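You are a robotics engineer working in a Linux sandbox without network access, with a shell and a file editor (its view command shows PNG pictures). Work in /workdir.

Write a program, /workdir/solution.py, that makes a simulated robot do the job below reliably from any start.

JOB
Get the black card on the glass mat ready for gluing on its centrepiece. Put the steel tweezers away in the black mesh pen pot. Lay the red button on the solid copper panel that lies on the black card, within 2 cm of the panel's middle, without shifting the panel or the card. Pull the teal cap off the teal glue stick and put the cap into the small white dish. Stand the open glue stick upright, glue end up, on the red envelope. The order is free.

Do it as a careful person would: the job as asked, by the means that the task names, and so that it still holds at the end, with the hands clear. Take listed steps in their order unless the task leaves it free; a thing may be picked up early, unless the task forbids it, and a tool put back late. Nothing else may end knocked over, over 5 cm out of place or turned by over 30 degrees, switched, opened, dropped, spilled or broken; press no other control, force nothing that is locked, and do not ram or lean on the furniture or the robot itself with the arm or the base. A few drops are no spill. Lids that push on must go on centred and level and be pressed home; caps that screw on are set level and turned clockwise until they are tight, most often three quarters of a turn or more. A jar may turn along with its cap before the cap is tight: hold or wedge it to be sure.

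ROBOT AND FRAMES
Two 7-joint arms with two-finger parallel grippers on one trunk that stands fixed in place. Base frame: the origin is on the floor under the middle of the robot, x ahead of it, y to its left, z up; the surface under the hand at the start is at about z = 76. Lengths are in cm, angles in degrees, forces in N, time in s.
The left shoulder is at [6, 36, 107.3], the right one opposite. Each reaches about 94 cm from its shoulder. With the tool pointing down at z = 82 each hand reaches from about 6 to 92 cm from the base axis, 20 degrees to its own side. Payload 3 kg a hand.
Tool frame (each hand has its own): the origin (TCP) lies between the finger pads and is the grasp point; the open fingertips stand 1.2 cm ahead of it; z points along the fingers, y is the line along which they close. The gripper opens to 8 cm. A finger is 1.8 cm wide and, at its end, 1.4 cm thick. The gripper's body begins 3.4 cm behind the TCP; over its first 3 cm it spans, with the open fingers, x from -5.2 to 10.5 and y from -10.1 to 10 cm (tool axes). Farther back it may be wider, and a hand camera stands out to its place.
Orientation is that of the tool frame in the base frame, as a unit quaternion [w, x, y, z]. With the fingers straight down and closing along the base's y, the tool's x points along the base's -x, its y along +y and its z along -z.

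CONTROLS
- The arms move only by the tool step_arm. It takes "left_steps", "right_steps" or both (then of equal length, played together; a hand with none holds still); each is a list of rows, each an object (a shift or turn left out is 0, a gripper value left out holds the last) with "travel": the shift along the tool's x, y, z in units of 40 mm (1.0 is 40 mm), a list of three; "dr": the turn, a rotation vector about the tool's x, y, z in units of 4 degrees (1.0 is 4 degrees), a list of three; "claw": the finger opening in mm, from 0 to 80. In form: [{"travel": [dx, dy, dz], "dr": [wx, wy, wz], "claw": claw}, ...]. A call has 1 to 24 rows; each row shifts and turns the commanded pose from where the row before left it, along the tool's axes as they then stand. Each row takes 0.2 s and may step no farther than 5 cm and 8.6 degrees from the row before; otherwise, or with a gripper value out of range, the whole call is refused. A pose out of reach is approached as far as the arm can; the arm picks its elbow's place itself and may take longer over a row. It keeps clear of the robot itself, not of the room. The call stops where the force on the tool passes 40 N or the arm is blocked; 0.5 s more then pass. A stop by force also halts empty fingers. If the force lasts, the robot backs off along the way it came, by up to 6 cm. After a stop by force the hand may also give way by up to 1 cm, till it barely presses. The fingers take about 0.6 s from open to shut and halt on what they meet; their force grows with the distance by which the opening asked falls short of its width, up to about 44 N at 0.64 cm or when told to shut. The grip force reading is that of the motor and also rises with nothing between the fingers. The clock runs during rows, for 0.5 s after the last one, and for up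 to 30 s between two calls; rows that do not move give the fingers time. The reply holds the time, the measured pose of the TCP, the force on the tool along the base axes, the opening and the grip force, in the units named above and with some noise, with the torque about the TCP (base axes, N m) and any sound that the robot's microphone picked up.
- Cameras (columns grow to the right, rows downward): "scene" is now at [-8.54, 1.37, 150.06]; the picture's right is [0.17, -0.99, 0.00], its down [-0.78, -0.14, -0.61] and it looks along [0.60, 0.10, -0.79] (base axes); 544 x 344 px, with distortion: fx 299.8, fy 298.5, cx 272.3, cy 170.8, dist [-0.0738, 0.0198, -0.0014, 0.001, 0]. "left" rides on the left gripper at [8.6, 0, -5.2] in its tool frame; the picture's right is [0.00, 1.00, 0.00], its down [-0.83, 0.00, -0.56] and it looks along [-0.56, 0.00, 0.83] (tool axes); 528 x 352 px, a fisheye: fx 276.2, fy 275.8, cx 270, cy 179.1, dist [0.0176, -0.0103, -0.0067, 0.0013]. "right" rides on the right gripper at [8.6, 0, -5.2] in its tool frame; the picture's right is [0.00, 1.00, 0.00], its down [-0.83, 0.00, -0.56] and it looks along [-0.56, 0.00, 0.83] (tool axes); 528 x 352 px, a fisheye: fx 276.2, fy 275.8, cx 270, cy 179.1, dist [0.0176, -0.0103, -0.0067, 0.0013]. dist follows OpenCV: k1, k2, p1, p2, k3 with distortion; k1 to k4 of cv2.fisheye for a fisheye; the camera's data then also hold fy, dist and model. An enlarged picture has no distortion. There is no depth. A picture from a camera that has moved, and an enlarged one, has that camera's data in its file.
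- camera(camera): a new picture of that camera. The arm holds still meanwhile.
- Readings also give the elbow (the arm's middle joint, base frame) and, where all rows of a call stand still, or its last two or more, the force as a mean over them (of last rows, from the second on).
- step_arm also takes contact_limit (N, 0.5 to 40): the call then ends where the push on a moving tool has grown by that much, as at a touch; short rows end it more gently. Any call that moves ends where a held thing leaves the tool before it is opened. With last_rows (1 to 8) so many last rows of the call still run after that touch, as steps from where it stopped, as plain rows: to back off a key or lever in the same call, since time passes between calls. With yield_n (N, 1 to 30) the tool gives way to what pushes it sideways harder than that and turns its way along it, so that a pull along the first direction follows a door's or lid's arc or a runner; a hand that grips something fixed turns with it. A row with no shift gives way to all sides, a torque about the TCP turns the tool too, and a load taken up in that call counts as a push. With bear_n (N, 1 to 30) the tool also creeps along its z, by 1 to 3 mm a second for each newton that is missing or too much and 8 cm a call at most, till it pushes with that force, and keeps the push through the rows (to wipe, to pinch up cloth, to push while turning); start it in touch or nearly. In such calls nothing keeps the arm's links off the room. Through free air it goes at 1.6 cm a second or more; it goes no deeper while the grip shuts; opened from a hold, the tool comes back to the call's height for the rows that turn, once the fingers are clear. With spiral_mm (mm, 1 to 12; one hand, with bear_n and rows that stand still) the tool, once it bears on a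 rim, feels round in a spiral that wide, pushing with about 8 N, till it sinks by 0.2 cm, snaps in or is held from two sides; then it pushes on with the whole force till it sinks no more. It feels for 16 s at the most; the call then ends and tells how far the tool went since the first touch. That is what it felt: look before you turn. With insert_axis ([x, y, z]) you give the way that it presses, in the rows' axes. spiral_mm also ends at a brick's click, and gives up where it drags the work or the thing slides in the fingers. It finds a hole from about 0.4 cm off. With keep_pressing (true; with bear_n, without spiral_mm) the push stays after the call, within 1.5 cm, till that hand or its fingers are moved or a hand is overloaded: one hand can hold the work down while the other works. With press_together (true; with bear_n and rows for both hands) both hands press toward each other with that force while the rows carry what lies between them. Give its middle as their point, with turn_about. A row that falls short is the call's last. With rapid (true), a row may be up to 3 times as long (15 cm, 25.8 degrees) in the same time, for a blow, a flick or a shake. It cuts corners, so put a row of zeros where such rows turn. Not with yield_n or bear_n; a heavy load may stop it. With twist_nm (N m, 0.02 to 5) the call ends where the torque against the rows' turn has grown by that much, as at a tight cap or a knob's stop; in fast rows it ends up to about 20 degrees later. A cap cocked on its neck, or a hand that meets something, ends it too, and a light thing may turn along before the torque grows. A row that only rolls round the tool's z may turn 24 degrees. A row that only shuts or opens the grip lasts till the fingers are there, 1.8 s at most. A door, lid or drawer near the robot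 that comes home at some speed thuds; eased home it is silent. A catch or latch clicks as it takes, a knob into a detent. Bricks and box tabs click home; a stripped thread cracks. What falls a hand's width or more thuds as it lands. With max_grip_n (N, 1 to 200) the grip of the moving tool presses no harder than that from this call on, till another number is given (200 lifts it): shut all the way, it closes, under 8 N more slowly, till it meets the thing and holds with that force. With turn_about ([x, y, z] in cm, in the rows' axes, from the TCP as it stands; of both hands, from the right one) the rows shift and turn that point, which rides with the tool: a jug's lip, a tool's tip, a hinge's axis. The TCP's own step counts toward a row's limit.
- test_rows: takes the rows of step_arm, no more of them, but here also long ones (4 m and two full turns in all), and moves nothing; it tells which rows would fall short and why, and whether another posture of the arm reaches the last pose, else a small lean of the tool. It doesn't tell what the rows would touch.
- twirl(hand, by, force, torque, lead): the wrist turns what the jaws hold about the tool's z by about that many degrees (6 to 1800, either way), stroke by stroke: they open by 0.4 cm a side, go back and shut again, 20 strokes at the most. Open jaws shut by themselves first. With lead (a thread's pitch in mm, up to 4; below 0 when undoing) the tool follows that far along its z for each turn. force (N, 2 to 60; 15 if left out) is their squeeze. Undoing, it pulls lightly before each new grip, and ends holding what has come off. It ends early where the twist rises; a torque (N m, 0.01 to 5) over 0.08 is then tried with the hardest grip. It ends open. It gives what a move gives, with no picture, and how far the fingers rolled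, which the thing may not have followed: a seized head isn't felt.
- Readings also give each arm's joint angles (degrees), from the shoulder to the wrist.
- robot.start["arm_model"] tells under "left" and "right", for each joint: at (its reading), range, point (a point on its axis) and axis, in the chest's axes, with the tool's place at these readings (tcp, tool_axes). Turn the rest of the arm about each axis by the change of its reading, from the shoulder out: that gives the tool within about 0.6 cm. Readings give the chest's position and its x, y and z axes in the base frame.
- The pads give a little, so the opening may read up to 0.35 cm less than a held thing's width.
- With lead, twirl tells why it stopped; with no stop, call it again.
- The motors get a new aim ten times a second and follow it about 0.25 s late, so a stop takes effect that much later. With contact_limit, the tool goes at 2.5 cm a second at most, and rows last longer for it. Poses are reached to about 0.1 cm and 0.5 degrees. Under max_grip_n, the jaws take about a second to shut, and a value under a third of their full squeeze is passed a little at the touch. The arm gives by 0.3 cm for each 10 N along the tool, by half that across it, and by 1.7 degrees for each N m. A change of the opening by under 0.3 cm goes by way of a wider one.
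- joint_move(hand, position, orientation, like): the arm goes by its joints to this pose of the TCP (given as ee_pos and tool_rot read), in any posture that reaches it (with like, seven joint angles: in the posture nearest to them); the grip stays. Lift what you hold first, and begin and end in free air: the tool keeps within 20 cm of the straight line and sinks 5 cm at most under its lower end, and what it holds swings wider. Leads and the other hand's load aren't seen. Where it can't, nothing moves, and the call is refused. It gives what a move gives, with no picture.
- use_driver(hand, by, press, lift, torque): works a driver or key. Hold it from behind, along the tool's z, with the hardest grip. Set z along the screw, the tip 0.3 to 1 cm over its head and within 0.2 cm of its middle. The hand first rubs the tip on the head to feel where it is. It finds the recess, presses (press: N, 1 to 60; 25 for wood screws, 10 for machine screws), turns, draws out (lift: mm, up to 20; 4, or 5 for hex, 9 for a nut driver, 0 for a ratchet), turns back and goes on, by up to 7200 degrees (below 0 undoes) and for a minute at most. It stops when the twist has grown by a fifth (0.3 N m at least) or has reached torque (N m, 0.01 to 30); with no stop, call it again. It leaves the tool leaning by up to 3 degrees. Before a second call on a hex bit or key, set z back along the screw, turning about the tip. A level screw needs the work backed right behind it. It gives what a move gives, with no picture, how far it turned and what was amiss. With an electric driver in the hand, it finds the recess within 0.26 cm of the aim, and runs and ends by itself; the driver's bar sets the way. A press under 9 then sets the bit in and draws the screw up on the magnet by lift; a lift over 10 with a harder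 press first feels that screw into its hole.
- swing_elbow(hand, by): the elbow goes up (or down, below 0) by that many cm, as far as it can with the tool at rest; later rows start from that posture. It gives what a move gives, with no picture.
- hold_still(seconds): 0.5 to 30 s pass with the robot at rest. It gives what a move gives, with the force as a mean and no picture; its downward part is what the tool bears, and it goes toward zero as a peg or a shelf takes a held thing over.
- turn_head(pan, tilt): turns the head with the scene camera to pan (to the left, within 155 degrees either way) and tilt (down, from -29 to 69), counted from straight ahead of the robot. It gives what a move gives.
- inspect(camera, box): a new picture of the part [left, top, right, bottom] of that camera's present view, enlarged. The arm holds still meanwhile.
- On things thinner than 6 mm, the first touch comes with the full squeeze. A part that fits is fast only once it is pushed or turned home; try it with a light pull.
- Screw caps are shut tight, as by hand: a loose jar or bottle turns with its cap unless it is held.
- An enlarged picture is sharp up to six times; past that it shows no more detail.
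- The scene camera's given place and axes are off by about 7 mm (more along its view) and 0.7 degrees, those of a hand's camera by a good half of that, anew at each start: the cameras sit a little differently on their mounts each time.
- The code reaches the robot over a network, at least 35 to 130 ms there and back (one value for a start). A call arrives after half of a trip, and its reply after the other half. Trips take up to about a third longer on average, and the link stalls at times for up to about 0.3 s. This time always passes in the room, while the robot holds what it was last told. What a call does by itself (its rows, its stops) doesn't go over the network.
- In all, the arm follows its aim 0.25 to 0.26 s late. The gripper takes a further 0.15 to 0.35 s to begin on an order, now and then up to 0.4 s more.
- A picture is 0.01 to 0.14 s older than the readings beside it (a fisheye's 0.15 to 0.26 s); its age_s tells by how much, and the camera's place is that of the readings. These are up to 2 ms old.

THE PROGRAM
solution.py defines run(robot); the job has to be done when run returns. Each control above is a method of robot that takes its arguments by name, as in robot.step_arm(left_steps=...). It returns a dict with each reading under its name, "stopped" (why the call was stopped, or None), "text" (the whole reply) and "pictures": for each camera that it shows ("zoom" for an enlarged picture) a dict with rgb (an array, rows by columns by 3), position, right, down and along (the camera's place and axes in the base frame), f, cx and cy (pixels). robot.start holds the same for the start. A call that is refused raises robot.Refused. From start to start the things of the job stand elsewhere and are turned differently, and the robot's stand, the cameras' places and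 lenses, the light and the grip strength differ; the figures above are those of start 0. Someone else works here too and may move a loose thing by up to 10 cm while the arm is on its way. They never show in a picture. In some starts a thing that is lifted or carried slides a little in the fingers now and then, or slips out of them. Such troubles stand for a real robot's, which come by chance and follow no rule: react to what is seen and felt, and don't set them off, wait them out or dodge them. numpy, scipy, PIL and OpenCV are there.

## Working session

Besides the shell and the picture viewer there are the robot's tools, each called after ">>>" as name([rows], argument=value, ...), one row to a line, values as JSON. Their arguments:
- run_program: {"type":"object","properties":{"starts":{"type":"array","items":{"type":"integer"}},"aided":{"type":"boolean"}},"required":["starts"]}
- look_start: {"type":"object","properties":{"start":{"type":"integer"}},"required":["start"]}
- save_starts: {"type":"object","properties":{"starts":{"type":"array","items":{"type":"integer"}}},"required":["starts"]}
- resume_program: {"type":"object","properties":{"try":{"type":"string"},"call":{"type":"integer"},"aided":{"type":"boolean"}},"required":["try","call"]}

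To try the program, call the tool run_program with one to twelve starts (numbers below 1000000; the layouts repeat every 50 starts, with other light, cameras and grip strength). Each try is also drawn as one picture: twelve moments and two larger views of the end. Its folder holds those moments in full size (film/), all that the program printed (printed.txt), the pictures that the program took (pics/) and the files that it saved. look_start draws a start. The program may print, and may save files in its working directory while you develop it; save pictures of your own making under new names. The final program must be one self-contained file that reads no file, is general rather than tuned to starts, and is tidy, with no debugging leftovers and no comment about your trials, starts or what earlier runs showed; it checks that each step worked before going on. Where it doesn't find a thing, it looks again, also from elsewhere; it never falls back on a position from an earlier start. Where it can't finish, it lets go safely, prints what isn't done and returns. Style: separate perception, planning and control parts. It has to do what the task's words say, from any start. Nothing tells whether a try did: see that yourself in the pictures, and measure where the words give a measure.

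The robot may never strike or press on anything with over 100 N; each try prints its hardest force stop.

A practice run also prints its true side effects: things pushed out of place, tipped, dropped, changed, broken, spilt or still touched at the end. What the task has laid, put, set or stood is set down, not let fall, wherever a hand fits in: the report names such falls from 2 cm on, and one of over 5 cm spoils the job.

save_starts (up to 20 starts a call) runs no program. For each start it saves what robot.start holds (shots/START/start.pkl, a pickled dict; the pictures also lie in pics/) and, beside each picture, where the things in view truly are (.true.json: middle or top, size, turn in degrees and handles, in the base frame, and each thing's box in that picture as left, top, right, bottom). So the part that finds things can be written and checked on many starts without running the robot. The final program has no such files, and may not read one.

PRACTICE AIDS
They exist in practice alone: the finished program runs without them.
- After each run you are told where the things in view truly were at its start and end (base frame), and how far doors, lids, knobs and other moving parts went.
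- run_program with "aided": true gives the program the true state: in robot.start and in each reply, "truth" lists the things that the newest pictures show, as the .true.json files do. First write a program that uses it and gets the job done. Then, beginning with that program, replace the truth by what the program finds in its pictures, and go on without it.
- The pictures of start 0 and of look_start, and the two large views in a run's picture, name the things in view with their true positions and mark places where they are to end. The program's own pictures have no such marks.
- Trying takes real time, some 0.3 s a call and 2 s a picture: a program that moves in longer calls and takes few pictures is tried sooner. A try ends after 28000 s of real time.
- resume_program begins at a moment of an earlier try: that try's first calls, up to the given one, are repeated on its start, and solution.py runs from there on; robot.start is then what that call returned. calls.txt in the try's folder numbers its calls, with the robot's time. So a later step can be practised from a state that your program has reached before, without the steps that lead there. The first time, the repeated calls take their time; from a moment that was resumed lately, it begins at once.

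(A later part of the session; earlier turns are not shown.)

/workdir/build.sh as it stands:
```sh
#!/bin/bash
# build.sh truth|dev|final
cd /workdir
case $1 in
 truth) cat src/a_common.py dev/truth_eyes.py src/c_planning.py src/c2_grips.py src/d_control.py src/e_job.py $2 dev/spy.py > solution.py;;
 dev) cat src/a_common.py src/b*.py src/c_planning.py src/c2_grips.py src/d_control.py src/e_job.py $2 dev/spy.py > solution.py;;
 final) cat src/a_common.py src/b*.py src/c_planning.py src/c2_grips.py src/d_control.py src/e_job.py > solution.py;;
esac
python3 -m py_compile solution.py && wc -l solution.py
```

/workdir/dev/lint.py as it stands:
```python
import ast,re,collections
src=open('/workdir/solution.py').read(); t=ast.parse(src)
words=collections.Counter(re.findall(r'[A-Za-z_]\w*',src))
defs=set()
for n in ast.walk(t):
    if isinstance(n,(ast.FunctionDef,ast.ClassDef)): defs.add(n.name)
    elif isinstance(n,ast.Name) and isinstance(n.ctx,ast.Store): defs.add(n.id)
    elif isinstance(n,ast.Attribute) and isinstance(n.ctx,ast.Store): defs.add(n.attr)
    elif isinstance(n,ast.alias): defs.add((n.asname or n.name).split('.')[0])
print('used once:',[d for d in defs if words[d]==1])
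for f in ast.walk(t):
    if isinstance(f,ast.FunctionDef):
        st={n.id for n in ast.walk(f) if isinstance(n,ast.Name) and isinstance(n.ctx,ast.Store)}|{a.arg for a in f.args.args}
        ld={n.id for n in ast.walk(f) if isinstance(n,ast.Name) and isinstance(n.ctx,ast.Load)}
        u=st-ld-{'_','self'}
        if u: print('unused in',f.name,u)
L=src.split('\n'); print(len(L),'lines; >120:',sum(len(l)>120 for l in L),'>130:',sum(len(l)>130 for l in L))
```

```bash
cd /workdir && cat src/e_job.py | head -420
```

```text
# ======================================================================================
# The job
# ======================================================================================

GOALS = {'button': 'the button on the middle of the copper panel',
         'tweezers': 'the tweezers in the pen pot',
         'stick': 'the open glue stick upright on the envelope',
         'cap': 'the cap in the dish'}
PLACES = {'button': 'panel', 'tweezers': 'pot', 'stick': 'envelope', 'cap': 'dish'}
MOST_PICKS = 7  # tries to pick one thing up
PATIENCE = 4    # setbacks in a row before a load is put aside


def has_moved(before, now, tolerance):
    turned = apart(before.pose, now.pose)[1] if now.lying else 180.0 * (before.mouth_up != now.mouth_up)
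    pens = max((np.abs(np.subtract(a, b)).max() for a, b in zip(before.pens, now.pens)), default=0.0)
    return level_distance(before.at, now.at) > tolerance or turned > (20.0 if now.name == 'cap' else 8.0) or pens > 1.5


def is_done(name, things):
    thing, place = things.get(name), things.get(PLACES[name])
    if thing is None or place is None:
        return False
    if name == 'stick':
        offset = np.abs(carry(inverse(place.pose), thing.at[None])[0, :2])
        return thing.upright and not thing.capped and (offset < np.array(ENVELOPE_SIZE) / 2 - STICK_RADIUS).all()
    tolerance = {'button': 1.5, 'tweezers': POT_RADIUS, 'cap': DISH_RADIUS - CAP_RADIUS}[name]
    return level_distance(thing.at, place.at) < tolerance


class Job:
    def __init__(self, robot):
        self.robot = robot
        readings = dict(robot.start)
        self.left, self.right = self.arms = [Arm(robot, side, readings) for side in ('left', 'right')]
        self.eyes = Eyes(robot, self.arms)
        self.things = {}
        self.fallen = {}  # what has slipped and not been set down since, as it was held last
        self.unsure = set()  # what the last survey did not show clearly
        self.setbacks = 0  # in a row
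        self.dead_ends = {arm: [] for arm in self.arms}  # postures that an arm did not get to, or saw nothing from
        self.chance = np.random.default_rng(0)

    # ---- Getting an arm somewhere ----------------------------------------------------

    def other(self, arm):
        return self.left if arm is self.right else self.right

    def room(self, arm, gap=None, skip=None, into=None, mate=None, close_by=False):
        """mate: a posture of the other arm, if not its present one; close_by: the hands work together."""
        things = [thing for name, thing in self.things.items() if name != skip]
        other = self.other(arm)
        balls = other.model.all_balls(other.posture if mate is None else mate)
        return Room(things, arm.model, gap or arm.gap, arm.load, balls, not close_by, into)

    def room_alone(self, arm, **options):
        return self.room(arm, mate=self.other(arm).model.parked, **options)

    def travel(self, arm, posture):
        """To a posture by the joints, or else straight to its pose. Returns whether there was a way."""
        route = plan_swing(self.room(arm), arm.posture, posture)
        if route is not None and all(arm.swing(via) for via in route):
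            return True
        glide = plan_glide(self.room(arm), arm.posture, arm.model.poses(posture[None])[0])
        if glide is None or np.abs(glide[1] - posture).max() > 45:
            return False
        arm.move(*glide[0])
        return True

    def swing(self, arm, posture):
        """Travels to a posture; the other arm makes way if need be."""
        mate = self.other(arm)
        if not (self.travel(arm, posture) or self.travel(mate, mate.model.parked) and self.travel(arm, posture)):
            raise Setback(f'no clear way for the {arm.side} arm')

    def park(self, arm):
        """To its own side, where it is in no way and hides nothing."""
        if np.abs(arm.model.parked - arm.posture).max() > 8:
            self.swing(arm, arm.model.parked)

    def can_follow(self, room, posture, poses, tolerance=0.0):
        postures, followed = room.model.follow(posture[None], path_through(poses, piece_counts(poses))[None])
        return followed[0] and room.slack(postures[0]).min() >= -tolerance

    def go_to(self, arm, poses, postures, room):
        """To the first of the poses, in a posture from which the rest can be followed."""
        mate = self.other(arm)
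        if mate.load is None or self.room(arm).arm_slack(postures).min() < 0:
            self.park(mate)
        self.dead_ends[arm].append(postures[0])  # until the arm has got there
        gently = arm.load is not None or np.abs(postures[0] - arm.posture).max() < 25
        glide = plan_glide(self.room(arm), arm.posture, poses[0]) if gently else None
        if (glide and arm.model.strain(glide[1]) < arm.model.strain(postures[0]) + 1.0
                and self.can_follow(room, glide[1], poses)):
            arm.move(*glide[0])
        else:
            self.swing(arm, postures[0])
            if apart(arm.aim, poses[0])[0] > 0.3:
                arm.move(poses[0])
        self.dead_ends[arm].pop()

    def vary(self, arm, posture):
        """An extra cost, so that what has failed is tried in another way."""
        failures = sum(np.abs(posture - dead_end).max() < 25 for dead_end in self.dead_ends[arm])
        return 2.0 * failures + self.chance.uniform(0, 0.4 * self.setbacks)

    def choose(self, arms, reaches, **room_options):
        """The best arm and reach, with the room that was assumed. arms gives each arm's extra cost."""
        options = []
        for arm, extra in arms.items():
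            room = self.room_alone(arm, **room_options)
            rated = rate(reaches, room)[:40]
            if rated:
                in_the_way = self.room(arm).arm_slack(np.array([reach.postures[0] for reach in rated])) < 0
                for reach, crossed in zip(rated, in_the_way):
                    travel = np.abs(reach.postures[0] - arm.posture).max() / 300 + 0.5 * crossed
                    options.append((reach.cost + travel + extra + self.vary(arm, reach.postures[0]), arm, reach, room))
        if not options:
            raise Setback('no way to reach it clear of other things')
        return min(options, key=lambda option: option[0])[1:]

    def retreat(self, arm, start, length=7.0):
        arm.move(start, plan_retreat(self.room(arm), arm.posture, start, length), step=1.5)

    def back_off(self, arm, opening):
        """Lets go and takes the hand away without touching what it held."""
        arm.open(opening)
        self.retreat(arm, backed(arm.aim, 5.0))

    # ---- Looking ---------------------------------------------------------------------

    def tour(self, arms, kind):
        """Pictures of the desk from the lookouts."""
        if not self.things:
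            for arm in self.arms:
                arm.move(*plan_descent(arm.aim))
        views = []
        for arm in arms:
            self.park(self.other(arm))
            if arm.load is None:
                arm.open(8.0)
            for posture, strain in zip(*arm.model.solve(np.array(lookouts(arm.model.sign, kind)))):
                if np.isfinite(strain) and self.room(arm).slack(posture[None])[0] > 0 and self.travel(arm, posture):
                    views.append(self.eyes.take(arm))
        return views

    def survey(self):
        """Finds everything anew; for what is missing it looks from elsewhere too."""
        arms = [arm for arm in self.arms if arm.load is None] or self.arms
        held = {arm.load.name: arm.load for arm in self.arms if arm.load}
        views, missing = [], set()
        for effort in ('usual', 'elsewhere', 'ends', 'guess'):
            strays = missing | set(self.fallen)
            if effort == 'ends' and not missing & ROLLING:
                continue
            if effort != 'guess':
                views += self.tour(arms, effort)
            believed, known = {**self.fallen, **self.things}, self.eyes.calibrate(views)
            found = self.eyes.survey(views, believed, held, strays, effort == 'guess') if known else {}
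            missing = (set(GOALS) | set(PLACES.values())) - set(found) - set(held)
            stick = found.get('stick') or held.get('stick')
            if stick is None or stick.capped:
                missing.discard('cap')
            self.things.update(found)
            if effort != 'guess':
                self.unsure = missing
            if not missing:
                break
        for name in missing:
            print(f'the {name} is nowhere to be seen')
            self.things.pop(name, None)

    def look_again(self, arm, name):
        """Updates the named thing and what stands near it; returns whether it was seen."""
        seen = self.eyes.close_look(arm, name, self.things)
        self.things.update(seen)
        return name in seen

    def home_in(self, name, arms, make_reaches, prepare=None, **room_options):
        """Goes along a reach up to its last but one pose, looking at the named thing on the way.

        The reach follows small corrections; where the thing has been moved, it is planned anew.
        Returns the arm and the last pose.
        """
        for attempt in range(5):
            if name not in self.things:
                raise LostSight(f'the {name} has not been found')
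            arm, reach, room = self.choose(arms, make_reaches(self.things[name]), **room_options)
            poses, planned = reach.poses, self.things[name]
            if prepare:
                prepare(arm)
            self.go_to(arm, poses, reach.postures, room)
            for stage in range(len(poses) - 1):
                seen = self.look_again(arm, name)
                if not seen and stage == 0:
                    self.dead_ends[arm].append(arm.posture)
                    if self.setbacks < 3 or name in self.unsure:
                        raise LostSight(f'the {name} is not in sight')
                doubtful = not seen and attempt < 2  # if it is there each time from afar, glare or fingers hide it
                now = self.things[name]
                change = now.pose @ inverse(planned.pose) if now.lying else shift(now.at - planned.at)
                ahead = [arm.aim] + [change @ pose for pose in poses[stage + 1:]]
                clear = self.can_follow(self.room(arm, **room_options), arm.posture, ahead, 0.3)
                if doubtful or has_moved(planned, now, 1.0 + 0.25 * attempt) or not clear:
                    print(f'things have changed on the way to the {name}; planning anew')
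                    if stage:
                        arm.move(came_from)
                    break
                if len(ahead) == 2:
                    return arm, ahead[-1]
                came_from = arm.aim
                if arm.creep(ahead[1], limit=5.0):
                    arm.move(came_from)
                    raise Setback(f'touched something on the way to the {name}')
        raise Setback(f'could not get lined up with the {name}')

    # ---- Picking up and setting down -------------------------------------------------

    def trouble_ahead(self, arm, thing):
        """The cost of putting the stick or the tweezers in their place, if this arm picks them up."""
        name, place = thing.name, self.things[PLACES[thing.name]]
        if name not in ('stick', 'tweezers'):
            return 0.0
        last = self.other(arm) if name == 'tweezers' or thing.capped and thing.upright else arm
        room = self.room_alone(last, gap=WIDTH[name][1], skip=name, into=place.name)
        rated = rate(ways_to_place(Thing(name, inverse(last_grip(name))), place), room)
        return rated[0].cost if rated else 10.0

    def kind_of_grip(self, name):
        """The opening and what makes the grips: the usual ones, or for a tight place narrower or slanted ones."""
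        for wider, slant in ((0.0, False), (-0.9, False), (0.9, True)):
            opening = OPENING[name] + wider
            rooms = [self.room_alone(arm, gap=opening, skip=name, into='dish') for arm in self.arms]
            grips = partial(grips_on, opening=opening, mat=self.things['mat'], slant_in=rooms[0] if slant else None)
            if any(rate(grips(self.things[name]), room) for room in rooms):
                return opening, grips
        raise Setback(f'no room for the fingers around the {name}')

    def barely_holds(self, arm):
        """Whether the capped stick has slid down to the fingertips' corners, which then sink deeper into it."""
        return arm.load.capped and arm.gap < arm.width - 0.03 and self.eyes.hangs_low(arm)

    def pick(self, name):
        arms = {arm: self.trouble_ahead(arm, self.things[name]) for arm in self.arms}
        opening, grips = self.kind_of_grip(name)
        arm, grip = self.home_in(name, arms, grips, lambda arm: arm.open(opening), gap=opening, skip=name, into='dish')
        thing, flat = squared(self.things[name], grip), name in ('button', 'tweezers')
        if flat:
            in_place = not arm.creep(lifted(grip, 0.8)) and arm.feel_down(1.6) and arm.pose[2, 3] < grip[2, 3] + 0.7
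            thing = replace(thing, pose=lifted(thing.pose, arm.pose[2, 3] - grip[2, 3]))
        else:
            in_place = not arm.creep(grip)
        if not (in_place and arm.grip(thing, *WIDTH[name], slowly=flat)):
            self.back_off(arm, opening)
            raise LostSight(f'missed the {name}')
        del self.things[name]
        self.retreat(arm, lifted(arm.aim, 0.6), min(HOVER[name], 7.0))
        if self.barely_holds(arm):
            self.let_go(arm)
            raise Setback(f'the {name} slid in the fingers')
        print(f'holding the {name}')

    def set_down(self, arm, pose):
        """Lowers the load until it rests, near the expected pose, and lets go."""
        name = arm.load.name
        touched = arm.creep(lifted(pose, 0.9), limit=2.5, step=0.25) or arm.feel_down(2.4)
        if not touched or arm.pose[2, 3] - pose[2, 3] > MOST_SLIDE - 0.2:
            arm.move(lifted(arm.aim, 14.0 if name == 'tweezers' else 3.0), step=1.5)
            raise Setback(f'the {name} did not come to rest at the right height')
        if name == 'button':
            arm.move(lifted(arm.aim, 0.2))  # so that the opening fingers do not drag the panel
        self.things[name] = arm.held()
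        self.fallen.pop(name, None)
        self.back_off(arm, arm.width + RELEASE[name])
        if not self.look_again(arm, name):
            raise LostSight(f'the {name} is not where it was set down')
        print(f'set the {name} down')

    def put_in_place(self, arm):
        name = PLACES[arm.load.name]
        _, pose = self.home_in(name, {arm: 0.0}, lambda place: ways_to_place(arm.load, place),
                               gap=arm.width + RELEASE[arm.load.name], into=name)
        self.set_down(arm, pose)

    def put_aside(self, arm):
        """Sets the load down on a bare part of the desk."""
        rooms = [Room(self.things.values(), hand.model, OPENING[arm.load.name]) for hand in self.arms]
        _, reach, room = self.choose({arm: 0.0}, ways_aside(arm.load, self.things, rooms))
        self.go_to(arm, reach.poses, reach.postures, room)
        arm.creep(reach.poses[1])
        self.set_down(arm, reach.poses[2])

    # ---- Work for two hands ----------------------------------------------------------

    def meet(self, holder):
        """Brings the other hand to grip what the holder has. Returns that hand."""
        taker, name = self.other(holder), holder.load.name
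        pairs = meetings(holder.load, taker.model.sign, self.things)
        holder_room = self.room_alone(holder)
        firsts = {reach.tag: reach for reach in rate([pair[0] for pair in pairs], holder_room)}
        seconds = rate([pair[1] for pair in pairs if pair[1].tag in firsts], self.room_alone(taker, gap=OPENING[name]))
        options = [(firsts[second.tag], second) for second in seconds]
        options.sort(key=lambda pair: pair[0].cost + pair[1].cost + self.vary(holder, pair[0].postures[-1]))
        for first, second in options:
            if self.room(taker, mate=first.postures[-1], close_by=True).arm_slack(second.postures).min() >= 0:
                break
        else:
            raise Setback('no room for the hands to meet')
        self.go_to(holder, first.poses[::-1], first.postures[::-1], holder_room)
        if self.barely_holds(holder):
            self.put_aside(holder)
            raise Setback(f'the {name} slid in the fingers')
        taker.open(OPENING[name])
        far = backed(second.poses[0], 6)
        if not self.travel(taker, taker.model.converge(second.postures[:1], far[None], 6)[0][0]):
            raise Setback(f'no clear way for the {taker.side} arm')
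        in_thing = inverse(first.poses[-1] @ holder.load.pose) @ second.poses[-1]
        taker.move(second.poses[0])
        holder.load = self.eyes.look_at_load(holder, taker)
        grip = holder.pose @ holder.load.pose @ in_thing
        if taker.creep(backed(grip, 4.0)) or taker.creep(grip) or not taker.grip(holder.held(), *WIDTH[name]):
            taker.open(OPENING[name])
            taker.move(backed(taker.aim, 12.0), step=1.5)
            raise Setback(f'the {taker.side} hand did not get hold of the {name}')
        return taker

    def hand_over_tweezers(self, holder):
        self.meet(holder)
        holder.open(3.0)
        holder.move(backed(holder.aim, 9.0), step=1.5)

    def pull_cap(self, holder):
        """The other hand takes the stick's body, and the holder draws the cap off."""
        taker = self.meet(holder)
        stick, whole = taker.held(), holder.load
        cap = Thing('cap', inverse(holder.pose) @ stick.pose @ shift((STICK_SHOULDER + CAP_LENGTH / 2) * Z))
        holder.load, holder.heard, axis = None, '', stick.pose[:3, 2]
        try:
            holder.move(shift(1.0 * axis) @ holder.aim, step=0.2)
            holder.move(shift((PULL - 1.0) * axis) @ holder.aim, step=0.6)
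        except Setback:
            if 'pop' not in holder.heard:
                holder.open(OPENING['stick'])
                holder.move(backed(holder.aim, 9.0), step=1.5)
                raise
        holder.move(backed(holder.aim, 6.0), step=1.5)
        parted = 'pop' in holder.heard or holder.gripping and taker.gripping
        holder.load, taker.load.capped = cap if parted else whole, not parted
        holder.check_load()
        taker.check_load()
        print('pulled the cap off')

    # ---- The whole -------------------------------------------------------------------

    def carry_on(self, arm):
        """The next step for what this hand holds."""
        load = arm.load
        if self.setbacks >= PATIENCE + 3:
            self.let_go(arm)
        elif self.setbacks >= PATIENCE or not can_stand(load):
            self.put_aside(arm)
        elif load.name == 'tweezers' and load.pose[2, 0] > -0.8:
            self.hand_over_tweezers(arm)
        elif load.capped and inverse(load.pose)[2, 3] > STICK_SHOULDER:
            self.pull_cap(arm)
        else:
            self.put_in_place(arm)

    def wants_work(self, name):
        """Whether a thing has yet to be put in its place; what fell there by chance is set down properly."""
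        thing = self.things.get(name)
        if thing is None or PLACES[name] not in self.things:
            return False
        return not is_done(name, self.things) or name in self.fallen or thing.lying or thing.mouth_up

    def note_slip(self, thing):
        """Tweezers that hung over the pot's mouth are in the pot, unless they are seen elsewhere."""
        pot = self.things.get('pot')
        if thing.name == 'tweezers' and not thing.lying and pot and level_distance(thing.at, pot.at) < POT_RADIUS:
            fall = thing.at[2] - pot.at[2] - TWEEZERS_LENGTH / 2
            self.things['tweezers'] = replace(thing, pose=lifted(thing.pose, -fall))
        elif thing.name != 'tweezers':
            self.fallen[thing.name] = thing

    def let_go(self, arm):
        """Lowers the load where it is until it rests, and opens the hand."""
        arm.creep(lifted(arm.aim, DESK - arm.aim[2, 3]), limit=2.5)
        self.things[arm.load.name] = arm.held()
        self.back_off(arm, arm.width + RELEASE[arm.load.name])

    def finish(self):
        """Empties the hands, takes them out of the way and tells how the job stands."""
        for step in (self.put_aside, self.let_go, self.park):
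            for arm in self.arms:
                if arm.load or step == self.park:
                    try:
                        step(arm)
                    except Setback as setback:
                        print(f'setback: {setback}')
        for name, goal in GOALS.items():
            print(f'{"done" if is_done(name, self.things) else "NOT done"}: {goal}')

    def work(self):
        picks = dict.fromkeys(GOALS, 0)
        stale, checked = True, False
        while self.setbacks < 3 * PATIENCE:
            holding = [arm for arm in self.arms if arm.load]
            todo = [name for name in GOALS if self.wants_work(name) and picks[name] < MOST_PICKS]
            todo.sort(key=lambda name: picks[name] // 2)  # the other steps may clear the way for one that is stuck
            try:
                for arm in holding:
                    arm.check_load()
                if stale:
                    self.survey()
                    stale, checked = False, True
                    continue
                elif holding:
                    checked = False
                    self.carry_on(max(holding, key=lambda arm: arm.load.name == 'stick'))
                elif todo:
```

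```bash
cd /workdir && ./build.sh final && python3 dev/lint.py && cmp solution.py solution_final_1530.py && echo same
```

```text
2170 solution.py
used once: []
2171 lines; >120: 0 >130: 0
same
```

>>> run_program(starts=[40,41,42,43,44,45,46,47,48,49])

```text
start 40: the program ran to its end; ended at 276 s after 142 calls; force stops 0; side effects: none; picture: runs/071_start40/film.png
truly, at the start (base frame, cm): steel craft tweezers middle [71.6, -7.2, 76.8], turned -122.0 degrees; pen pot middle [34.7, -24.1, 80.9], turned -77.0 degrees; button middle [22.1, 0.5, 76.2], turned 31.0 degrees; copper spacer panel middle [53.7, 14.5, 76.6], turned -93.0 degrees; glue stick middle [40.0, -13.0, 80.3], turned -90.0 degrees; small dish middle [52.5, -8.0, 77.7], turned -90.0 degrees; red envelope middle [34.3, 15.1, 76.0], turned -90.0 degrees; red gel pen cap middle [36.0, -27.5, 86.7], turned -77.0 degrees; yellow gel pen cap middle [35.0, -27.7, 86.8], turned -77.0 degrees; glue stick cap middle [40.0, -13.0, 84.1], turned -90.0 degrees; red gel pen middle [35.4, -24.7, 82.3], turned -77.0 degrees; yellow gel pen middle [34.3, -24.9, 82.3], turned -77.0 degrees; white background panel middle [56.5, -25.0, 76.0], turned -92.0 degrees; clear glue cap middle [67.7, 26.1, 78.1], turned -90.0 degrees; cream card base middle [52.5, -40.5, 76.0], turned -88.0 degrees; kraft gift tag middle [65.5, -33.5, 76.0], turned -94.0 degrees
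truly, at the end (base frame, cm): steel craft tweezers middle [36.2, -23.7, 81.4], turned -86.0 degrees; pen pot middle [34.7, -24.1, 80.9], turned -77.0 degrees; button middle [53.7, 14.5, 76.8], turned -29.0 degrees; copper spacer panel middle [53.6, 14.5, 76.6], turned -93.0 degrees; glue stick middle [34.5, 15.0, 80.4], turned 26.0 degrees; small dish middle [52.5, -8.0, 77.7], turned -90.0 degrees; red envelope middle [34.3, 15.1, 76.0], turned -90.0 degrees; craft glue bottle middle [37.7, -57.0, 77.5], turned -90.0 degrees; yellow gel pen cap middle [35.0, -27.7, 86.7], turned -77.0 degrees; red gel pen cap middle [36.0, -27.5, 86.7], turned -75.0 degrees; white insert paper middle [54.0, -60.5, 76.0]; cream card base middle [52.5, -40.5, 76.0], turned -88.0 degrees; yellow gel pen middle [34.3, -24.9, 82.2], turned -77.0 degrees; red gel pen middle [35.3, -24.7, 82.2], turned -75.0 degrees; sliding press bed middle [64.4, 65.0, 81.3], slid to 0.0 (shut 0.0, open 17.0); tweezer leg middle [36.4, -23.3, 81.6], turned to -0.0 degrees (shut 0.0, open 4.0)
truly, parts that move: sliding press bed slides from 0 (shut) to 170 (open) mm: 0 at the start, 0 to 0 on the way, 0 at the end; press crank turns from 0 (shut) to 360 (open) degrees: 0 at the start, 0 to 0 on the way, 0 at the end; tweezer leg turns from 0 (shut) to 4 (open) degrees: -0 at the start, -0 to 0.1 on the way, -0 at the end
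holding the button
set the button down
holding the tweezers
set the tweezers down
holding the stick
pulled the cap off
set the stick down
set the cap down
done: the button on the middle of the copper panel
done: the tweezers in the pen pot
done: the open glue stick upright on the envelope
done: the cap in the dish

start 41: the program ran to its end; ended at 295 s after 149 calls; force stops 0; side effects: none; picture: runs/071_start41/film.png
truly, at the start (base frame, cm): steel craft tweezers middle [86.6, -12.2, 76.8], turned -122.0 degrees; pen pot middle [39.4, -7.3, 80.9], turned 20.0 degrees; button middle [56.7, 19.7, 76.2], turned 80.0 degrees; copper spacer panel middle [68.7, 9.5, 76.6], turned -93.0 degrees; glue stick middle [55.0, -18.0, 80.3], turned -90.0 degrees; small dish middle [71.5, -14.9, 77.7], turned -48.0 degrees; red envelope middle [42.4, 22.7, 76.0], turned -68.0 degrees; glue stick cap middle [55.0, -18.0, 84.1], turned -90.0 degrees; yellow gel pen cap middle [42.9, -6.6, 86.8], turned 20.0 degrees; red gel pen cap middle [42.6, -5.6, 86.7], turned 20.0 degrees; black card panel middle [68.7, 9.7, 76.5], turned -94.0 degrees; white background panel middle [71.5, -30.0, 76.0], turned -92.0 degrees; yellow gel pen middle [40.3, -7.6, 82.3], turned 20.0 degrees; cream greeting label middle [80.5, -28.5, 76.0], turned -87.0 degrees; copper art deco frame middle [69.6, -0.4, 76.5], turned -95.0 degrees; red gel pen middle [39.9, -6.5, 82.3], turned 20.0 degrees
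truly, at the end (base frame, cm): steel craft tweezers middle [37.9, -8.0, 81.5], turned 112.0 degrees; pen pot middle [39.4, -7.3, 80.9], turned 20.0 degrees; button middle [68.6, 9.6, 76.8], turned 50.0 degrees; copper spacer panel middle [68.7, 9.5, 76.6], turned -93.0 degrees; glue stick middle [42.3, 22.6, 80.4], turned -105.0 degrees; small dish middle [71.5, -14.9, 77.7], turned -48.0 degrees; red envelope middle [42.4, 22.7, 76.0], turned -68.0 degrees; craft glue bottle middle [52.7, -62.0, 77.5], turned -90.0 degrees; cream card base middle [67.5, -45.5, 76.0], turned -88.0 degrees; white insert paper middle [69.0, -65.5, 76.0]; ruler middle [61.5, 82.0, 76.1], turned -89.0 degrees
truly, parts that move: tweezer leg turns from 0 (shut) to 4 (open) degrees: -0 at the start, -0 to 0.3 on the way, -0 at the end; sliding press bed slides from 0 (shut) to 170 (open) mm: 0 at the start, 0 to 0 on the way, 0 at the end; press crank turns from 0 (shut) to 360 (open) degrees: 0 at the start, 0 to 0 on the way, 0 at the end
holding the button
set the button down
holding the tweezers
set the tweezers down
holding the stick
pulled the cap off
set the stick down
set the cap down
done: the button on the middle of the copper panel
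done: the tweezers in the pen pot
done: the open glue stick upright on the envelope
done: the cap in the dish

start 42: the program ran to its end; ended at 277 s after 145 calls; force stops 0; side effects: none; picture: runs/071_start42/film.png
truly, at the start (base frame, cm): steel craft tweezers middle [71.6, -12.2, 76.8], turned -122.0 degrees; pen pot middle [37.6, -7.5, 80.9], turned -13.0 degrees; button middle [39.1, 6.2, 76.2], turned -102.0 degrees; copper spacer panel middle [53.7, 9.5, 76.6], turned -93.0 degrees; glue stick middle [40.0, -18.0, 80.3], turned -90.0 degrees; small dish middle [56.1, -13.7, 77.7], turned 141.0 degrees; red envelope middle [31.0, 21.1, 76.0], turned -135.0 degrees; glue stick cap middle [40.0, -18.0, 84.1], turned -90.0 degrees; yellow gel pen cap middle [41.0, -8.8, 86.8], turned -13.0 degrees; red gel pen cap middle [41.2, -7.8, 86.7], turned -13.0 degrees; black card panel middle [53.7, 9.7, 76.5], turned -94.0 degrees; white background panel middle [56.5, -30.0, 76.0], turned -92.0 degrees; yellow gel pen middle [38.2, -8.2, 82.3], turned -13.0 degrees; clear glue cap middle [67.7, 21.1, 78.1], turned -90.0 degrees; red gel pen middle [38.4, -7.1, 82.3], turned -13.0 degrees; glass craft mat middle [64.1, 9.7, 76.2], turned -90.0 degrees
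truly, at the end (base frame, cm): steel craft tweezers middle [36.5, -6.9, 81.5], turned 61.0 degrees; pen pot middle [37.6, -7.5, 80.9], turned -13.0 degrees; button middle [53.3, 9.6, 76.8], turned -146.0 degrees; copper spacer panel middle [53.7, 9.5, 76.6], turned -93.0 degrees; glue stick middle [31.3, 21.2, 80.4], turned 164.0 degrees; small dish middle [56.1, -13.7, 77.7], turned 141.0 degrees; red envelope middle [31.0, 21.1, 76.0], turned -135.0 degrees; craft glue bottle middle [37.7, -62.0, 77.5], turned -90.0 degrees; cream card base middle [52.5, -45.5, 76.0], turned -88.0 degrees; white insert paper middle [54.0, -65.5, 76.0]; sliding press bed middle [64.4, 60.0, 81.3], slid to 0.0 (shut 0.0, open 17.0); ruler middle [46.5, 82.0, 76.1], turned -89.0 degrees; press crank middle [72.0, 56.8, 85.1], turned to 0.0 degrees (shut 0.0, open 360.0); white background panel middle [56.5, -30.0, 76.0], turned -92.0 degrees; red mounting card middle [60.0, 76.5, 76.0], turned -96.0 degrees; kraft gift tag middle [65.5, -38.5, 76.0], turned -94.0 degrees
truly, parts that move: sliding press bed slides from 0 (shut) to 170 (open) mm: 0 at the start, 0 to 0 on the way, 0 at the end; press crank turns from 0 (shut) to 360 (open) degrees: 0 at the start, 0 to 0 on the way, 0 at the end; tweezer leg turns from 0 (shut) to 4 (open) degrees: -0 at the start, -0 to 0.1 on the way, -0 at the end
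holding the button
set the button down
holding the tweezers
set the tweezers down
holding the stick
pulled the cap off
set the stick down
set the cap down
done: the button on the middle of the copper panel
done: the tweezers in the pen pot
done: the open glue stick upright on the envelope
done: the cap in the dish

start 43: the program ran to its end; ended at 281 s after 149 calls; force stops 0; side effects: none; picture: runs/071_start43/film.png
truly, at the start (base frame, cm): steel craft tweezers middle [76.6, -12.1, 76.8], turned -122.0 degrees; pen pot middle [34.9, -13.8, 80.9], turned 131.0 degrees; button middle [42.7, 3.4, 76.2], turned 35.0 degrees; copper spacer panel middle [58.7, 9.5, 76.6], turned -93.0 degrees; glue stick middle [45.0, -18.0, 80.3], turned -90.0 degrees; small dish middle [62.1, -12.3, 77.7], turned 87.0 degrees; red envelope middle [36.9, 20.1, 76.0], turned -32.0 degrees; short lamp head middle [70.8, -27.5, 133.6], turned to 0.0 degrees (shut -60.0, open 60.0); glue stick cap middle [45.0, -18.0, 84.1], turned -90.0 degrees; white background panel middle [61.5, -30.0, 76.0], turned -92.0 degrees; clear glue cap middle [72.7, 21.1, 78.1], turned -90.0 degrees; black card panel middle [58.7, 9.7, 76.5], turned -94.0 degrees; yellow gel pen cap middle [33.0, -10.7, 86.8], turned 130.0 degrees; red gel pen cap middle [32.2, -11.4, 86.7], turned 131.0 degrees; cream card base middle [57.5, -45.5, 76.0], turned -88.0 degrees; glass craft mat middle [69.1, 9.7, 76.2], turned -90.0 degrees
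truly, at the end (base frame, cm): steel craft tweezers middle [36.4, -13.8, 81.4], turned 98.0 degrees; pen pot middle [34.9, -13.8, 80.9], turned 130.0 degrees; button middle [58.5, 9.5, 76.8], turned -10.0 degrees; copper spacer panel middle [58.7, 9.5, 76.6], turned -93.0 degrees; glue stick middle [36.9, 20.1, 80.4], turned 166.0 degrees; small dish middle [62.1, -12.3, 77.7], turned 87.0 degrees; red envelope middle [36.9, 20.1, 76.0], turned -32.0 degrees; craft glue bottle middle [42.7, -62.0, 77.5], turned -90.0 degrees; cream card base middle [57.5, -45.5, 76.0], turned -88.0 degrees; white insert paper middle [59.0, -65.5, 76.0]; sliding press bed middle [69.4, 60.0, 81.3], slid to 0.0 (shut 0.0, open 17.0); ruler middle [51.5, 82.0, 76.1], turned -89.0 degrees; white background panel middle [61.5, -30.0, 76.0], turned -92.0 degrees; press crank middle [77.0, 56.8, 85.1], turned to 0.0 degrees (shut 0.0, open 360.0); tweezer leg middle [36.6, -14.3, 81.5], turned to -0.0 degrees (shut 0.0, open 4.0); red gel pen middle [34.0, -13.6, 82.2], turned 130.0 degrees
truly, parts that move: short lamp head turns from -60 (shut) to 60 (open) degrees: 0 at the start, 0 to 0 on the way, 0 at the end; sliding press bed slides from 0 (shut) to 170 (open) mm: 0 at the start, 0 to 0 on the way, 0 at the end; press crank turns from 0 (shut) to 360 (open) degrees: 0 at the start, 0 to 0 on the way, 0 at the end; tweezer leg turns from 0 (shut) to 4 (open) degrees: -0 at the start, -0 to 0.1 on the way, -0 at the end
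holding the button
set the button down
things have changed on the way to the tweezers; planning anew
holding the tweezers
set the tweezers down
holding the stick
pulled the cap off
set the stick down
set the cap down
done: the button on the middle of the copper panel
done: the tweezers in the pen pot
done: the open glue stick upright on the envelope
done: the cap in the dish

start 44: the program ran to its end; ended at 298 s after 151 calls; force stops 0; side effects: none; picture: runs/071_start44/film.png
truly, at the start (base frame, cm): steel craft tweezers middle [76.6, -12.2, 76.8], turned -122.0 degrees; pen pot middle [36.4, -17.7, 80.9], turned -131.0 degrees; button middle [42.9, 13.3, 76.2], turned 4.0 degrees; copper spacer panel middle [58.7, 9.5, 76.6], turned -93.0 degrees; glue stick middle [45.0, -18.0, 80.3], turned -90.0 degrees; small dish middle [60.3, -14.1, 77.7], turned 85.0 degrees; red envelope middle [29.7, 23.8, 76.0], turned 14.0 degrees; red gel pen cap middle [34.4, -20.7, 86.7], turned -131.0 degrees; yellow gel pen cap middle [33.6, -20.0, 86.8], turned -131.0 degrees; glue stick cap middle [45.0, -18.0, 84.1], turned -90.0 degrees; red gel pen middle [36.3, -18.6, 82.3], turned -131.0 degrees; yellow gel pen middle [35.5, -17.9, 82.3], turned -131.0 degrees; black card panel middle [58.7, 9.7, 76.5], turned -94.0 degrees; white background panel middle [61.5, -30.0, 76.0], turned -92.0 degrees
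truly, at the end (base frame, cm): steel craft tweezers middle [37.3, -18.8, 82.3], turned -29.0 degrees; pen pot middle [36.4, -17.7, 80.9], turned -131.0 degrees; button middle [58.6, 9.4, 76.8], turned 20.0 degrees; copper spacer panel middle [58.7, 9.5, 76.6], turned -93.0 degrees; glue stick middle [29.4, 23.7, 80.4], turned 135.0 degrees; small dish middle [60.3, -14.1, 77.7], turned 85.0 degrees; red envelope middle [29.7, 23.8, 76.0], turned 14.0 degrees; craft glue bottle middle [42.7, -62.0, 77.5], turned -90.0 degrees; cream card base middle [57.5, -45.5, 76.0], turned -88.0 degrees; white insert paper middle [59.0, -65.5, 76.0]; red gel pen cap middle [34.4, -20.7, 86.7], turned -130.0 degrees; yellow gel pen cap middle [33.6, -20.0, 86.7], turned -131.0 degrees; sliding press bed middle [69.4, 60.0, 81.3], slid to 0.0 (shut 0.0, open 17.0); tweezer leg middle [37.4, -18.5, 82.7], turned to -0.0 degrees (shut 0.0, open 4.0); ruler middle [51.5, 82.0, 76.1], turned -89.0 degrees; red gel pen middle [36.3, -18.6, 82.2], turned -130.0 degrees
truly, parts that move: sliding press bed slides from 0 (shut) to 170 (open) mm: 0 at the start, 0 to 0 on the way, 0 at the end; tweezer leg turns from 0 (shut) to 4 (open) degrees: -0 at the start, -0 to 0.3 on the way, -0 at the end; press crank turns from 0 (shut) to 360 (open) degrees: 0 at the start, 0 to 0 on the way, 0 at the end
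holding the button
set the button down
holding the tweezers
set the tweezers down
holding the stick
pulled the cap off
set the stick down
set the cap down
done: the button on the middle of the copper panel
done: the tweezers in the pen pot
done: the open glue stick upright on the envelope
done: the cap in the dish

start 45: the program ran to its end; ended at 622 s after 276 calls; force stops 0; side effects: none; picture: runs/071_start45/film.png
truly, at the start (base frame, cm): steel craft tweezers middle [91.6, -17.2, 76.8], turned -122.0 degrees; pen pot middle [59.5, 2.0, 80.9], turned -72.0 degrees; button middle [55.3, 11.6, 76.2], turned 144.0 degrees; copper spacer panel middle [73.7, 4.5, 76.6], turned -93.0 degrees; glue stick middle [60.0, -23.0, 80.3], turned -90.0 degrees; small dish middle [71.4, -18.3, 77.7], turned 29.0 degrees; red envelope middle [42.3, 27.5, 76.0], turned 92.0 degrees; glue stick cap middle [60.0, -23.0, 84.1], turned -90.0 degrees; yellow gel pen cap middle [60.1, -1.6, 86.8], turned -72.0 degrees; red gel pen cap middle [61.1, -1.2, 86.7], turned -72.0 degrees; red gel pen middle [60.2, 1.5, 82.3], turned -72.0 degrees; yellow gel pen middle [59.2, 1.1, 82.3], turned -72.0 degrees; white background panel middle [76.5, -35.0, 76.0], turned -92.0 degrees; black card panel middle [73.7, 4.7, 76.5], turned -94.0 degrees
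truly, at the end (base frame, cm): pen pot middle [59.5, 2.0, 80.9], turned -72.0 degrees; button middle [73.7, 4.4, 76.8], turned 130.0 degrees; copper spacer panel middle [73.7, 4.5, 76.6], turned -93.0 degrees; glue stick middle [42.2, 27.7, 80.4], turned -90.0 degrees; small dish middle [71.4, -18.3, 77.7], turned 29.0 degrees; red envelope middle [42.3, 27.5, 76.0], turned 92.0 degrees; craft glue bottle middle [57.7, -67.0, 77.5], turned -90.0 degrees; cream card base middle [72.5, -50.5, 76.0], turned -88.0 degrees
truly, parts that move: tweezer leg turns from 0 (shut) to 4 (open) degrees: -0 at the start, -0 to -0 on the way, -0 at the end; sliding press bed slides from 0 (shut) to 170 (open) mm: 0 at the start, 0 to 0 on the way, 0 at the end; press crank turns from 0 (shut) to 360 (open) degrees: 0 at the start, 0 to 0 on the way, 0 at the end
holding the button
set the button down
setback: missed the tweezers
setback: the tweezers is not in sight
holding the stick
pulled the cap off
set the stick down
set the cap down
setback: no room for the fingers around the tweezers
setback: no room for the fingers around the tweezers
setback: no room for the fingers around the tweezers
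setback: no room for the fingers around the tweezers
setback: no room for the fingers around the tweezers
done: the button on the middle of the copper panel
NOT done: the tweezers in the pen pot
done: the open glue stick upright on the envelope
done: the cap in the dish

start 46: the program ran to its end; ended at 289 s after 146 calls; force stops 0; side effects: none; picture: runs/071_start46/film.png
truly, at the start (base frame, cm): steel craft tweezers middle [76.6, -7.2, 76.8], turned -122.0 degrees; pen pot middle [35.5, 3.2, 80.9], turned 78.0 degrees; button middle [47.1, 36.6, 76.2], turned -170.0 degrees; copper spacer panel middle [58.7, 14.5, 76.6], turned -93.0 degrees; glue stick middle [45.0, -13.0, 80.3], turned -90.0 degrees; small dish middle [62.1, -7.8, 77.7], turned 170.0 degrees; red envelope middle [38.5, 26.9, 76.0], turned -9.0 degrees; glue stick cap middle [45.0, -13.0, 84.1], turned -90.0 degrees; yellow gel pen cap middle [36.8, 6.6, 86.8], turned 78.0 degrees; red gel pen cap middle [35.7, 6.8, 86.7], turned 78.0 degrees; yellow gel pen middle [36.2, 3.8, 82.3], turned 78.0 degrees; red gel pen middle [35.1, 4.0, 82.3], turned 78.0 degrees; white background panel middle [61.5, -25.0, 76.0], turned -92.0 degrees; copper art deco frame middle [59.6, 4.6, 76.5], turned -95.0 degrees; clear glue cap middle [72.7, 26.1, 78.1], turned -90.0 degrees; black card panel middle [58.7, 14.7, 76.5], turned -94.0 degrees
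truly, at the end (base frame, cm): steel craft tweezers middle [35.2, 1.5, 81.5], turned -7.0 degrees; pen pot middle [35.5, 3.2, 80.9], turned 78.0 degrees; button middle [58.6, 14.4, 76.8], turned 130.0 degrees; copper spacer panel middle [58.7, 14.5, 76.6], turned -93.0 degrees; glue stick middle [38.4, 26.8, 80.4], turned -180.0 degrees; small dish middle [62.1, -7.8, 77.7], turned 170.0 degrees; red envelope middle [38.5, 26.9, 76.0], turned -9.0 degrees; craft glue bottle middle [42.7, -57.0, 77.5], turned -90.0 degrees; white insert paper middle [59.0, -60.5, 76.0]; cream card base middle [57.5, -40.5, 76.0], turned -88.0 degrees; sliding press bed middle [69.4, 65.0, 81.3], slid to 0.0 (shut 0.0, open 17.0); ruler middle [51.5, 87.0, 76.1], turned -89.0 degrees; press crank middle [77.0, 61.8, 85.1], turned to 0.0 degrees (shut 0.0, open 360.0)
truly, parts that move: sliding press bed slides from 0 (shut) to 170 (open) mm: 0 at the start, 0 to 0 on the way, 0 at the end; press crank turns from 0 (shut) to 360 (open) degrees: 0 at the start, 0 to 0 on the way, 0 at the end; tweezer leg turns from 0 (shut) to 4 (open) degrees: -0 at the start, -0 to 0.1 on the way, -0 at the end
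holding the button
set the button down
holding the tweezers
set the tweezers down
holding the stick
pulled the cap off
set the stick down
set the cap down
done: the button on the middle of the copper panel
done: the tweezers in the pen pot
done: the open glue stick upright on the envelope
done: the cap in the dish

start 47: the program ran to its end; ended at 298 s after 148 calls; force stops 0; side effects: none; picture: runs/071_start47/film.png
truly, at the start (base frame, cm): steel craft tweezers middle [71.6, -17.1, 76.8], turned -122.0 degrees; pen pot middle [36.3, -4.1, 80.9], turned -53.0 degrees; button middle [25.0, -7.4, 76.2], turned -30.0 degrees; copper spacer panel middle [53.7, 4.5, 76.6], turned -93.0 degrees; glue stick middle [40.0, -23.0, 80.3], turned -90.0 degrees; small dish middle [56.5, -20.3, 77.7], turned 33.0 degrees; red envelope middle [25.7, 24.7, 76.0], turned 88.0 degrees; glue stick cap middle [40.0, -23.0, 84.1], turned -90.0 degrees; clear glue cap middle [67.7, 16.1, 78.1], turned -90.0 degrees; red gel pen cap middle [38.9, -6.6, 86.7], turned -53.0 degrees; black card panel middle [53.7, 4.7, 76.5], turned -94.0 degrees; yellow gel pen cap middle [38.0, -7.3, 86.8], turned -54.0 degrees; glass craft mat middle [64.1, 4.7, 76.2], turned -90.0 degrees; copper tree base middle [73.0, 11.0, 76.6], turned -63.0 degrees; copper art deco frame middle [54.6, -5.4, 76.5], turned -95.0 degrees; copper tree top middle [75.2, 9.4, 76.5], turned -63.0 degrees
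truly, at the end (base frame, cm): steel craft tweezers middle [38.5, -4.2, 81.9], turned 101.0 degrees; pen pot middle [36.3, -4.1, 80.9], turned -53.0 degrees; button middle [53.7, 4.5, 76.8], turned 0.0 degrees; copper spacer panel middle [53.7, 4.5, 76.6], turned -93.0 degrees; glue stick middle [26.1, 25.2, 80.4], turned 105.0 degrees; small dish middle [56.5, -20.3, 77.7], turned 33.0 degrees; red envelope middle [25.7, 24.7, 76.0], turned 88.0 degrees; craft glue bottle middle [37.7, -67.0, 77.5], turned -90.0 degrees; cream card base middle [52.5, -50.5, 76.0], turned -88.0 degrees; sliding press bed middle [64.4, 55.0, 81.3], slid to 0.0 (shut 0.0, open 17.0); white insert paper middle [54.0, -70.5, 76.0]; ruler middle [46.5, 77.0, 76.1], turned -89.0 degrees; white background panel middle [56.5, -35.0, 76.0], turned -92.0 degrees; red mounting card middle [60.0, 71.5, 76.0], turned -96.0 degrees; press crank middle [72.0, 51.8, 85.1], turned to 0.0 degrees (shut 0.0, open 360.0); kraft gift tag middle [65.5, -43.5, 76.0], turned -94.0 degrees
truly, parts that move: sliding press bed slides from 0 (shut) to 170 (open) mm: 0 at the start, 0 to 0 on the way, 0 at the end; press crank turns from 0 (shut) to 360 (open) degrees: 0 at the start, 0 to 0 on the way, 0 at the end; tweezer leg turns from 0 (shut) to 4 (open) degrees: -0 at the start, -0 to 0.1 on the way, -0 at the end
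holding the button
set the button down
holding the tweezers
set the tweezers down
holding the stick
pulled the cap off
set the stick down
set the cap down
done: the button on the middle of the copper panel
done: the tweezers in the pen pot
done: the open glue stick upright on the envelope
done: the cap in the dish

start 48: the program ran to its end; ended at 280 s after 149 calls; force stops 0; side effects: none; picture: runs/071_start48/film.png
truly, at the start (base frame, cm): steel craft tweezers middle [76.6, -12.1, 76.8], turned -122.0 degrees; pen pot middle [27.4, -4.3, 80.9], turned 157.0 degrees; button middle [34.4, 23.1, 76.2], turned -124.0 degrees; copper spacer panel middle [58.7, 9.5, 76.6], turned -93.0 degrees; glue stick middle [45.0, -18.0, 80.3], turned -90.0 degrees; small dish middle [58.1, -10.8, 77.7], turned 1.0 degrees; red envelope middle [29.2, 11.1, 76.0], turned 90.0 degrees; glue stick cap middle [45.0, -18.0, 84.1], turned -90.0 degrees; white background panel middle [61.5, -30.0, 76.0], turned -92.0 degrees; red gel pen cap middle [23.9, -3.4, 86.7], turned 157.0 degrees; yellow gel pen cap middle [24.3, -2.4, 86.8], turned 157.0 degrees; red gel pen middle [26.5, -4.5, 82.3], turned 157.0 degrees; yellow gel pen middle [26.9, -3.5, 82.3], turned 157.0 degrees; black card panel middle [58.7, 9.7, 76.5], turned -94.0 degrees; cream greeting label middle [70.5, -28.5, 76.0], turned -87.0 degrees; clear glue cap middle [72.7, 21.1, 78.1], turned -90.0 degrees
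truly, at the end (base frame, cm): steel craft tweezers middle [28.8, -4.6, 81.5], turned 79.0 degrees; pen pot middle [27.4, -4.3, 80.9], turned 157.0 degrees; button middle [58.5, 9.5, 76.8], turned -169.0 degrees; copper spacer panel middle [58.6, 9.5, 76.6], turned -93.0 degrees; glue stick middle [29.4, 11.2, 80.4], turned 90.0 degrees; small dish middle [58.1, -10.8, 77.7], turned 1.0 degrees; red envelope middle [29.2, 11.1, 76.0], turned 90.0 degrees; craft glue bottle middle [42.7, -62.0, 77.5], turned -90.0 degrees; cream card base middle [57.5, -45.5, 76.0], turned -88.0 degrees; white insert paper middle [59.0, -65.5, 76.0]; sliding press bed middle [69.4, 60.0, 81.3], slid to 0.0 (shut 0.0, open 17.0); ruler middle [51.5, 82.0, 76.1], turned -89.0 degrees; white background panel middle [61.5, -30.0, 76.0], turned -92.0 degrees; press crank middle [77.0, 56.8, 85.1], turned to 0.0 degrees (shut 0.0, open 360.0); kraft gift tag middle [70.5, -38.5, 76.0], turned -94.0 degrees
truly, parts that move: sliding press bed slides from 0 (shut) to 170 (open) mm: 0 at the start, 0 to 0 on the way, 0 at the end; press crank turns from 0 (shut) to 360 (open) degrees: 0 at the start, 0 to 0 on the way, 0 at the end; tweezer leg turns from 0 (shut) to 4 (open) degrees: -0 at the start, -0 to 0.1 on the way, -0 at the end
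holding the button
set the button down
holding the tweezers
set the tweezers down
holding the stick
pulled the cap off
set the stick down
set the cap down
done: the button on the middle of the copper panel
done: the tweezers in the pen pot
done: the open glue stick upright on the envelope
done: the cap in the dish

start 49: the program ran to its end; ended at 338 s after 180 calls; force stops 0; side effects: none; picture: runs/071_start49/film.png
truly, at the start (base frame, cm): steel craft tweezers middle [71.6, -17.2, 76.8], turned -122.0 degrees; pen pot middle [29.8, -18.2, 80.9], turned -14.0 degrees; button middle [34.6, 19.8, 76.2], turned 172.0 degrees; copper spacer panel middle [53.7, 4.5, 76.6], turned -93.0 degrees; glue stick middle [40.0, -23.0, 80.3], turned -90.0 degrees; small dish middle [56.0, -18.9, 77.7], turned -76.0 degrees; red envelope middle [29.7, 8.5, 76.0], turned -94.0 degrees; glue stick cap middle [40.0, -23.0, 84.1], turned -90.0 degrees; yellow gel pen cap middle [33.1, -19.6, 86.8], turned -14.0 degrees; red gel pen cap middle [33.4, -18.6, 86.7], turned -14.0 degrees; black card panel middle [53.7, 4.7, 76.5], turned -94.0 degrees; clear glue cap middle [67.7, 16.1, 78.1], turned -90.0 degrees; glass craft mat middle [64.1, 4.7, 76.2], turned -90.0 degrees; copper art deco frame middle [54.6, -5.4, 76.5], turned -95.0 degrees; white background panel middle [56.5, -35.0, 76.0], turned -92.0 degrees; yellow gel pen middle [30.4, -18.9, 82.3], turned -14.0 degrees
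truly, at the end (base frame, cm): steel craft tweezers middle [30.2, -16.5, 81.7], turned -148.0 degrees; pen pot middle [29.8, -18.2, 80.9], turned -14.0 degrees; button middle [53.8, 4.6, 76.8], turned 140.0 degrees; copper spacer panel middle [53.7, 4.5, 76.6], turned -93.0 degrees; glue stick middle [29.9, 8.8, 80.4], turned 152.0 degrees; small dish middle [56.0, -18.9, 77.7], turned -76.0 degrees; red envelope middle [29.7, 8.5, 76.0], turned -94.0 degrees; craft glue bottle middle [37.7, -67.0, 77.5], turned -90.0 degrees; cream card base middle [52.5, -50.5, 76.0], turned -88.0 degrees; sliding press bed middle [64.4, 55.0, 81.3], slid to 0.0 (shut 0.0, open 17.0); white insert paper middle [54.0, -70.5, 76.0]; ruler middle [46.5, 77.0, 76.1], turned -89.0 degrees; white background panel middle [56.5, -35.0, 76.0], turned -92.0 degrees; yellow gel pen cap middle [33.1, -19.6, 86.7], turned -13.0 degrees; red gel pen cap middle [33.3, -18.6, 86.5], turned -18.0 degrees; red mounting card middle [60.0, 71.5, 76.0], turned -96.0 degrees
truly, parts that move: sliding press bed slides from 0 (shut) to 170 (open) mm: 0 at the start, 0 to 0 on the way, 0 at the end; tweezer leg turns from 0 (shut) to 4 (open) degrees: -0 at the start, -0 to 0.1 on the way, -0 at the end; press crank turns from 0 (shut) to 360 (open) degrees: 0 at the start, 0 to 0 on the way, 0 at the end
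holding the button
setback: the button slipped out of the fingers
holding the button
set the button down
holding the tweezers
set the tweezers down
holding the stick
pulled the cap off
set the stick down
set the cap down
done: the button on the middle of the copper panel
done: the tweezers in the pen pot
done: the open glue stick upright on the envelope
done: the cap in the dish
```

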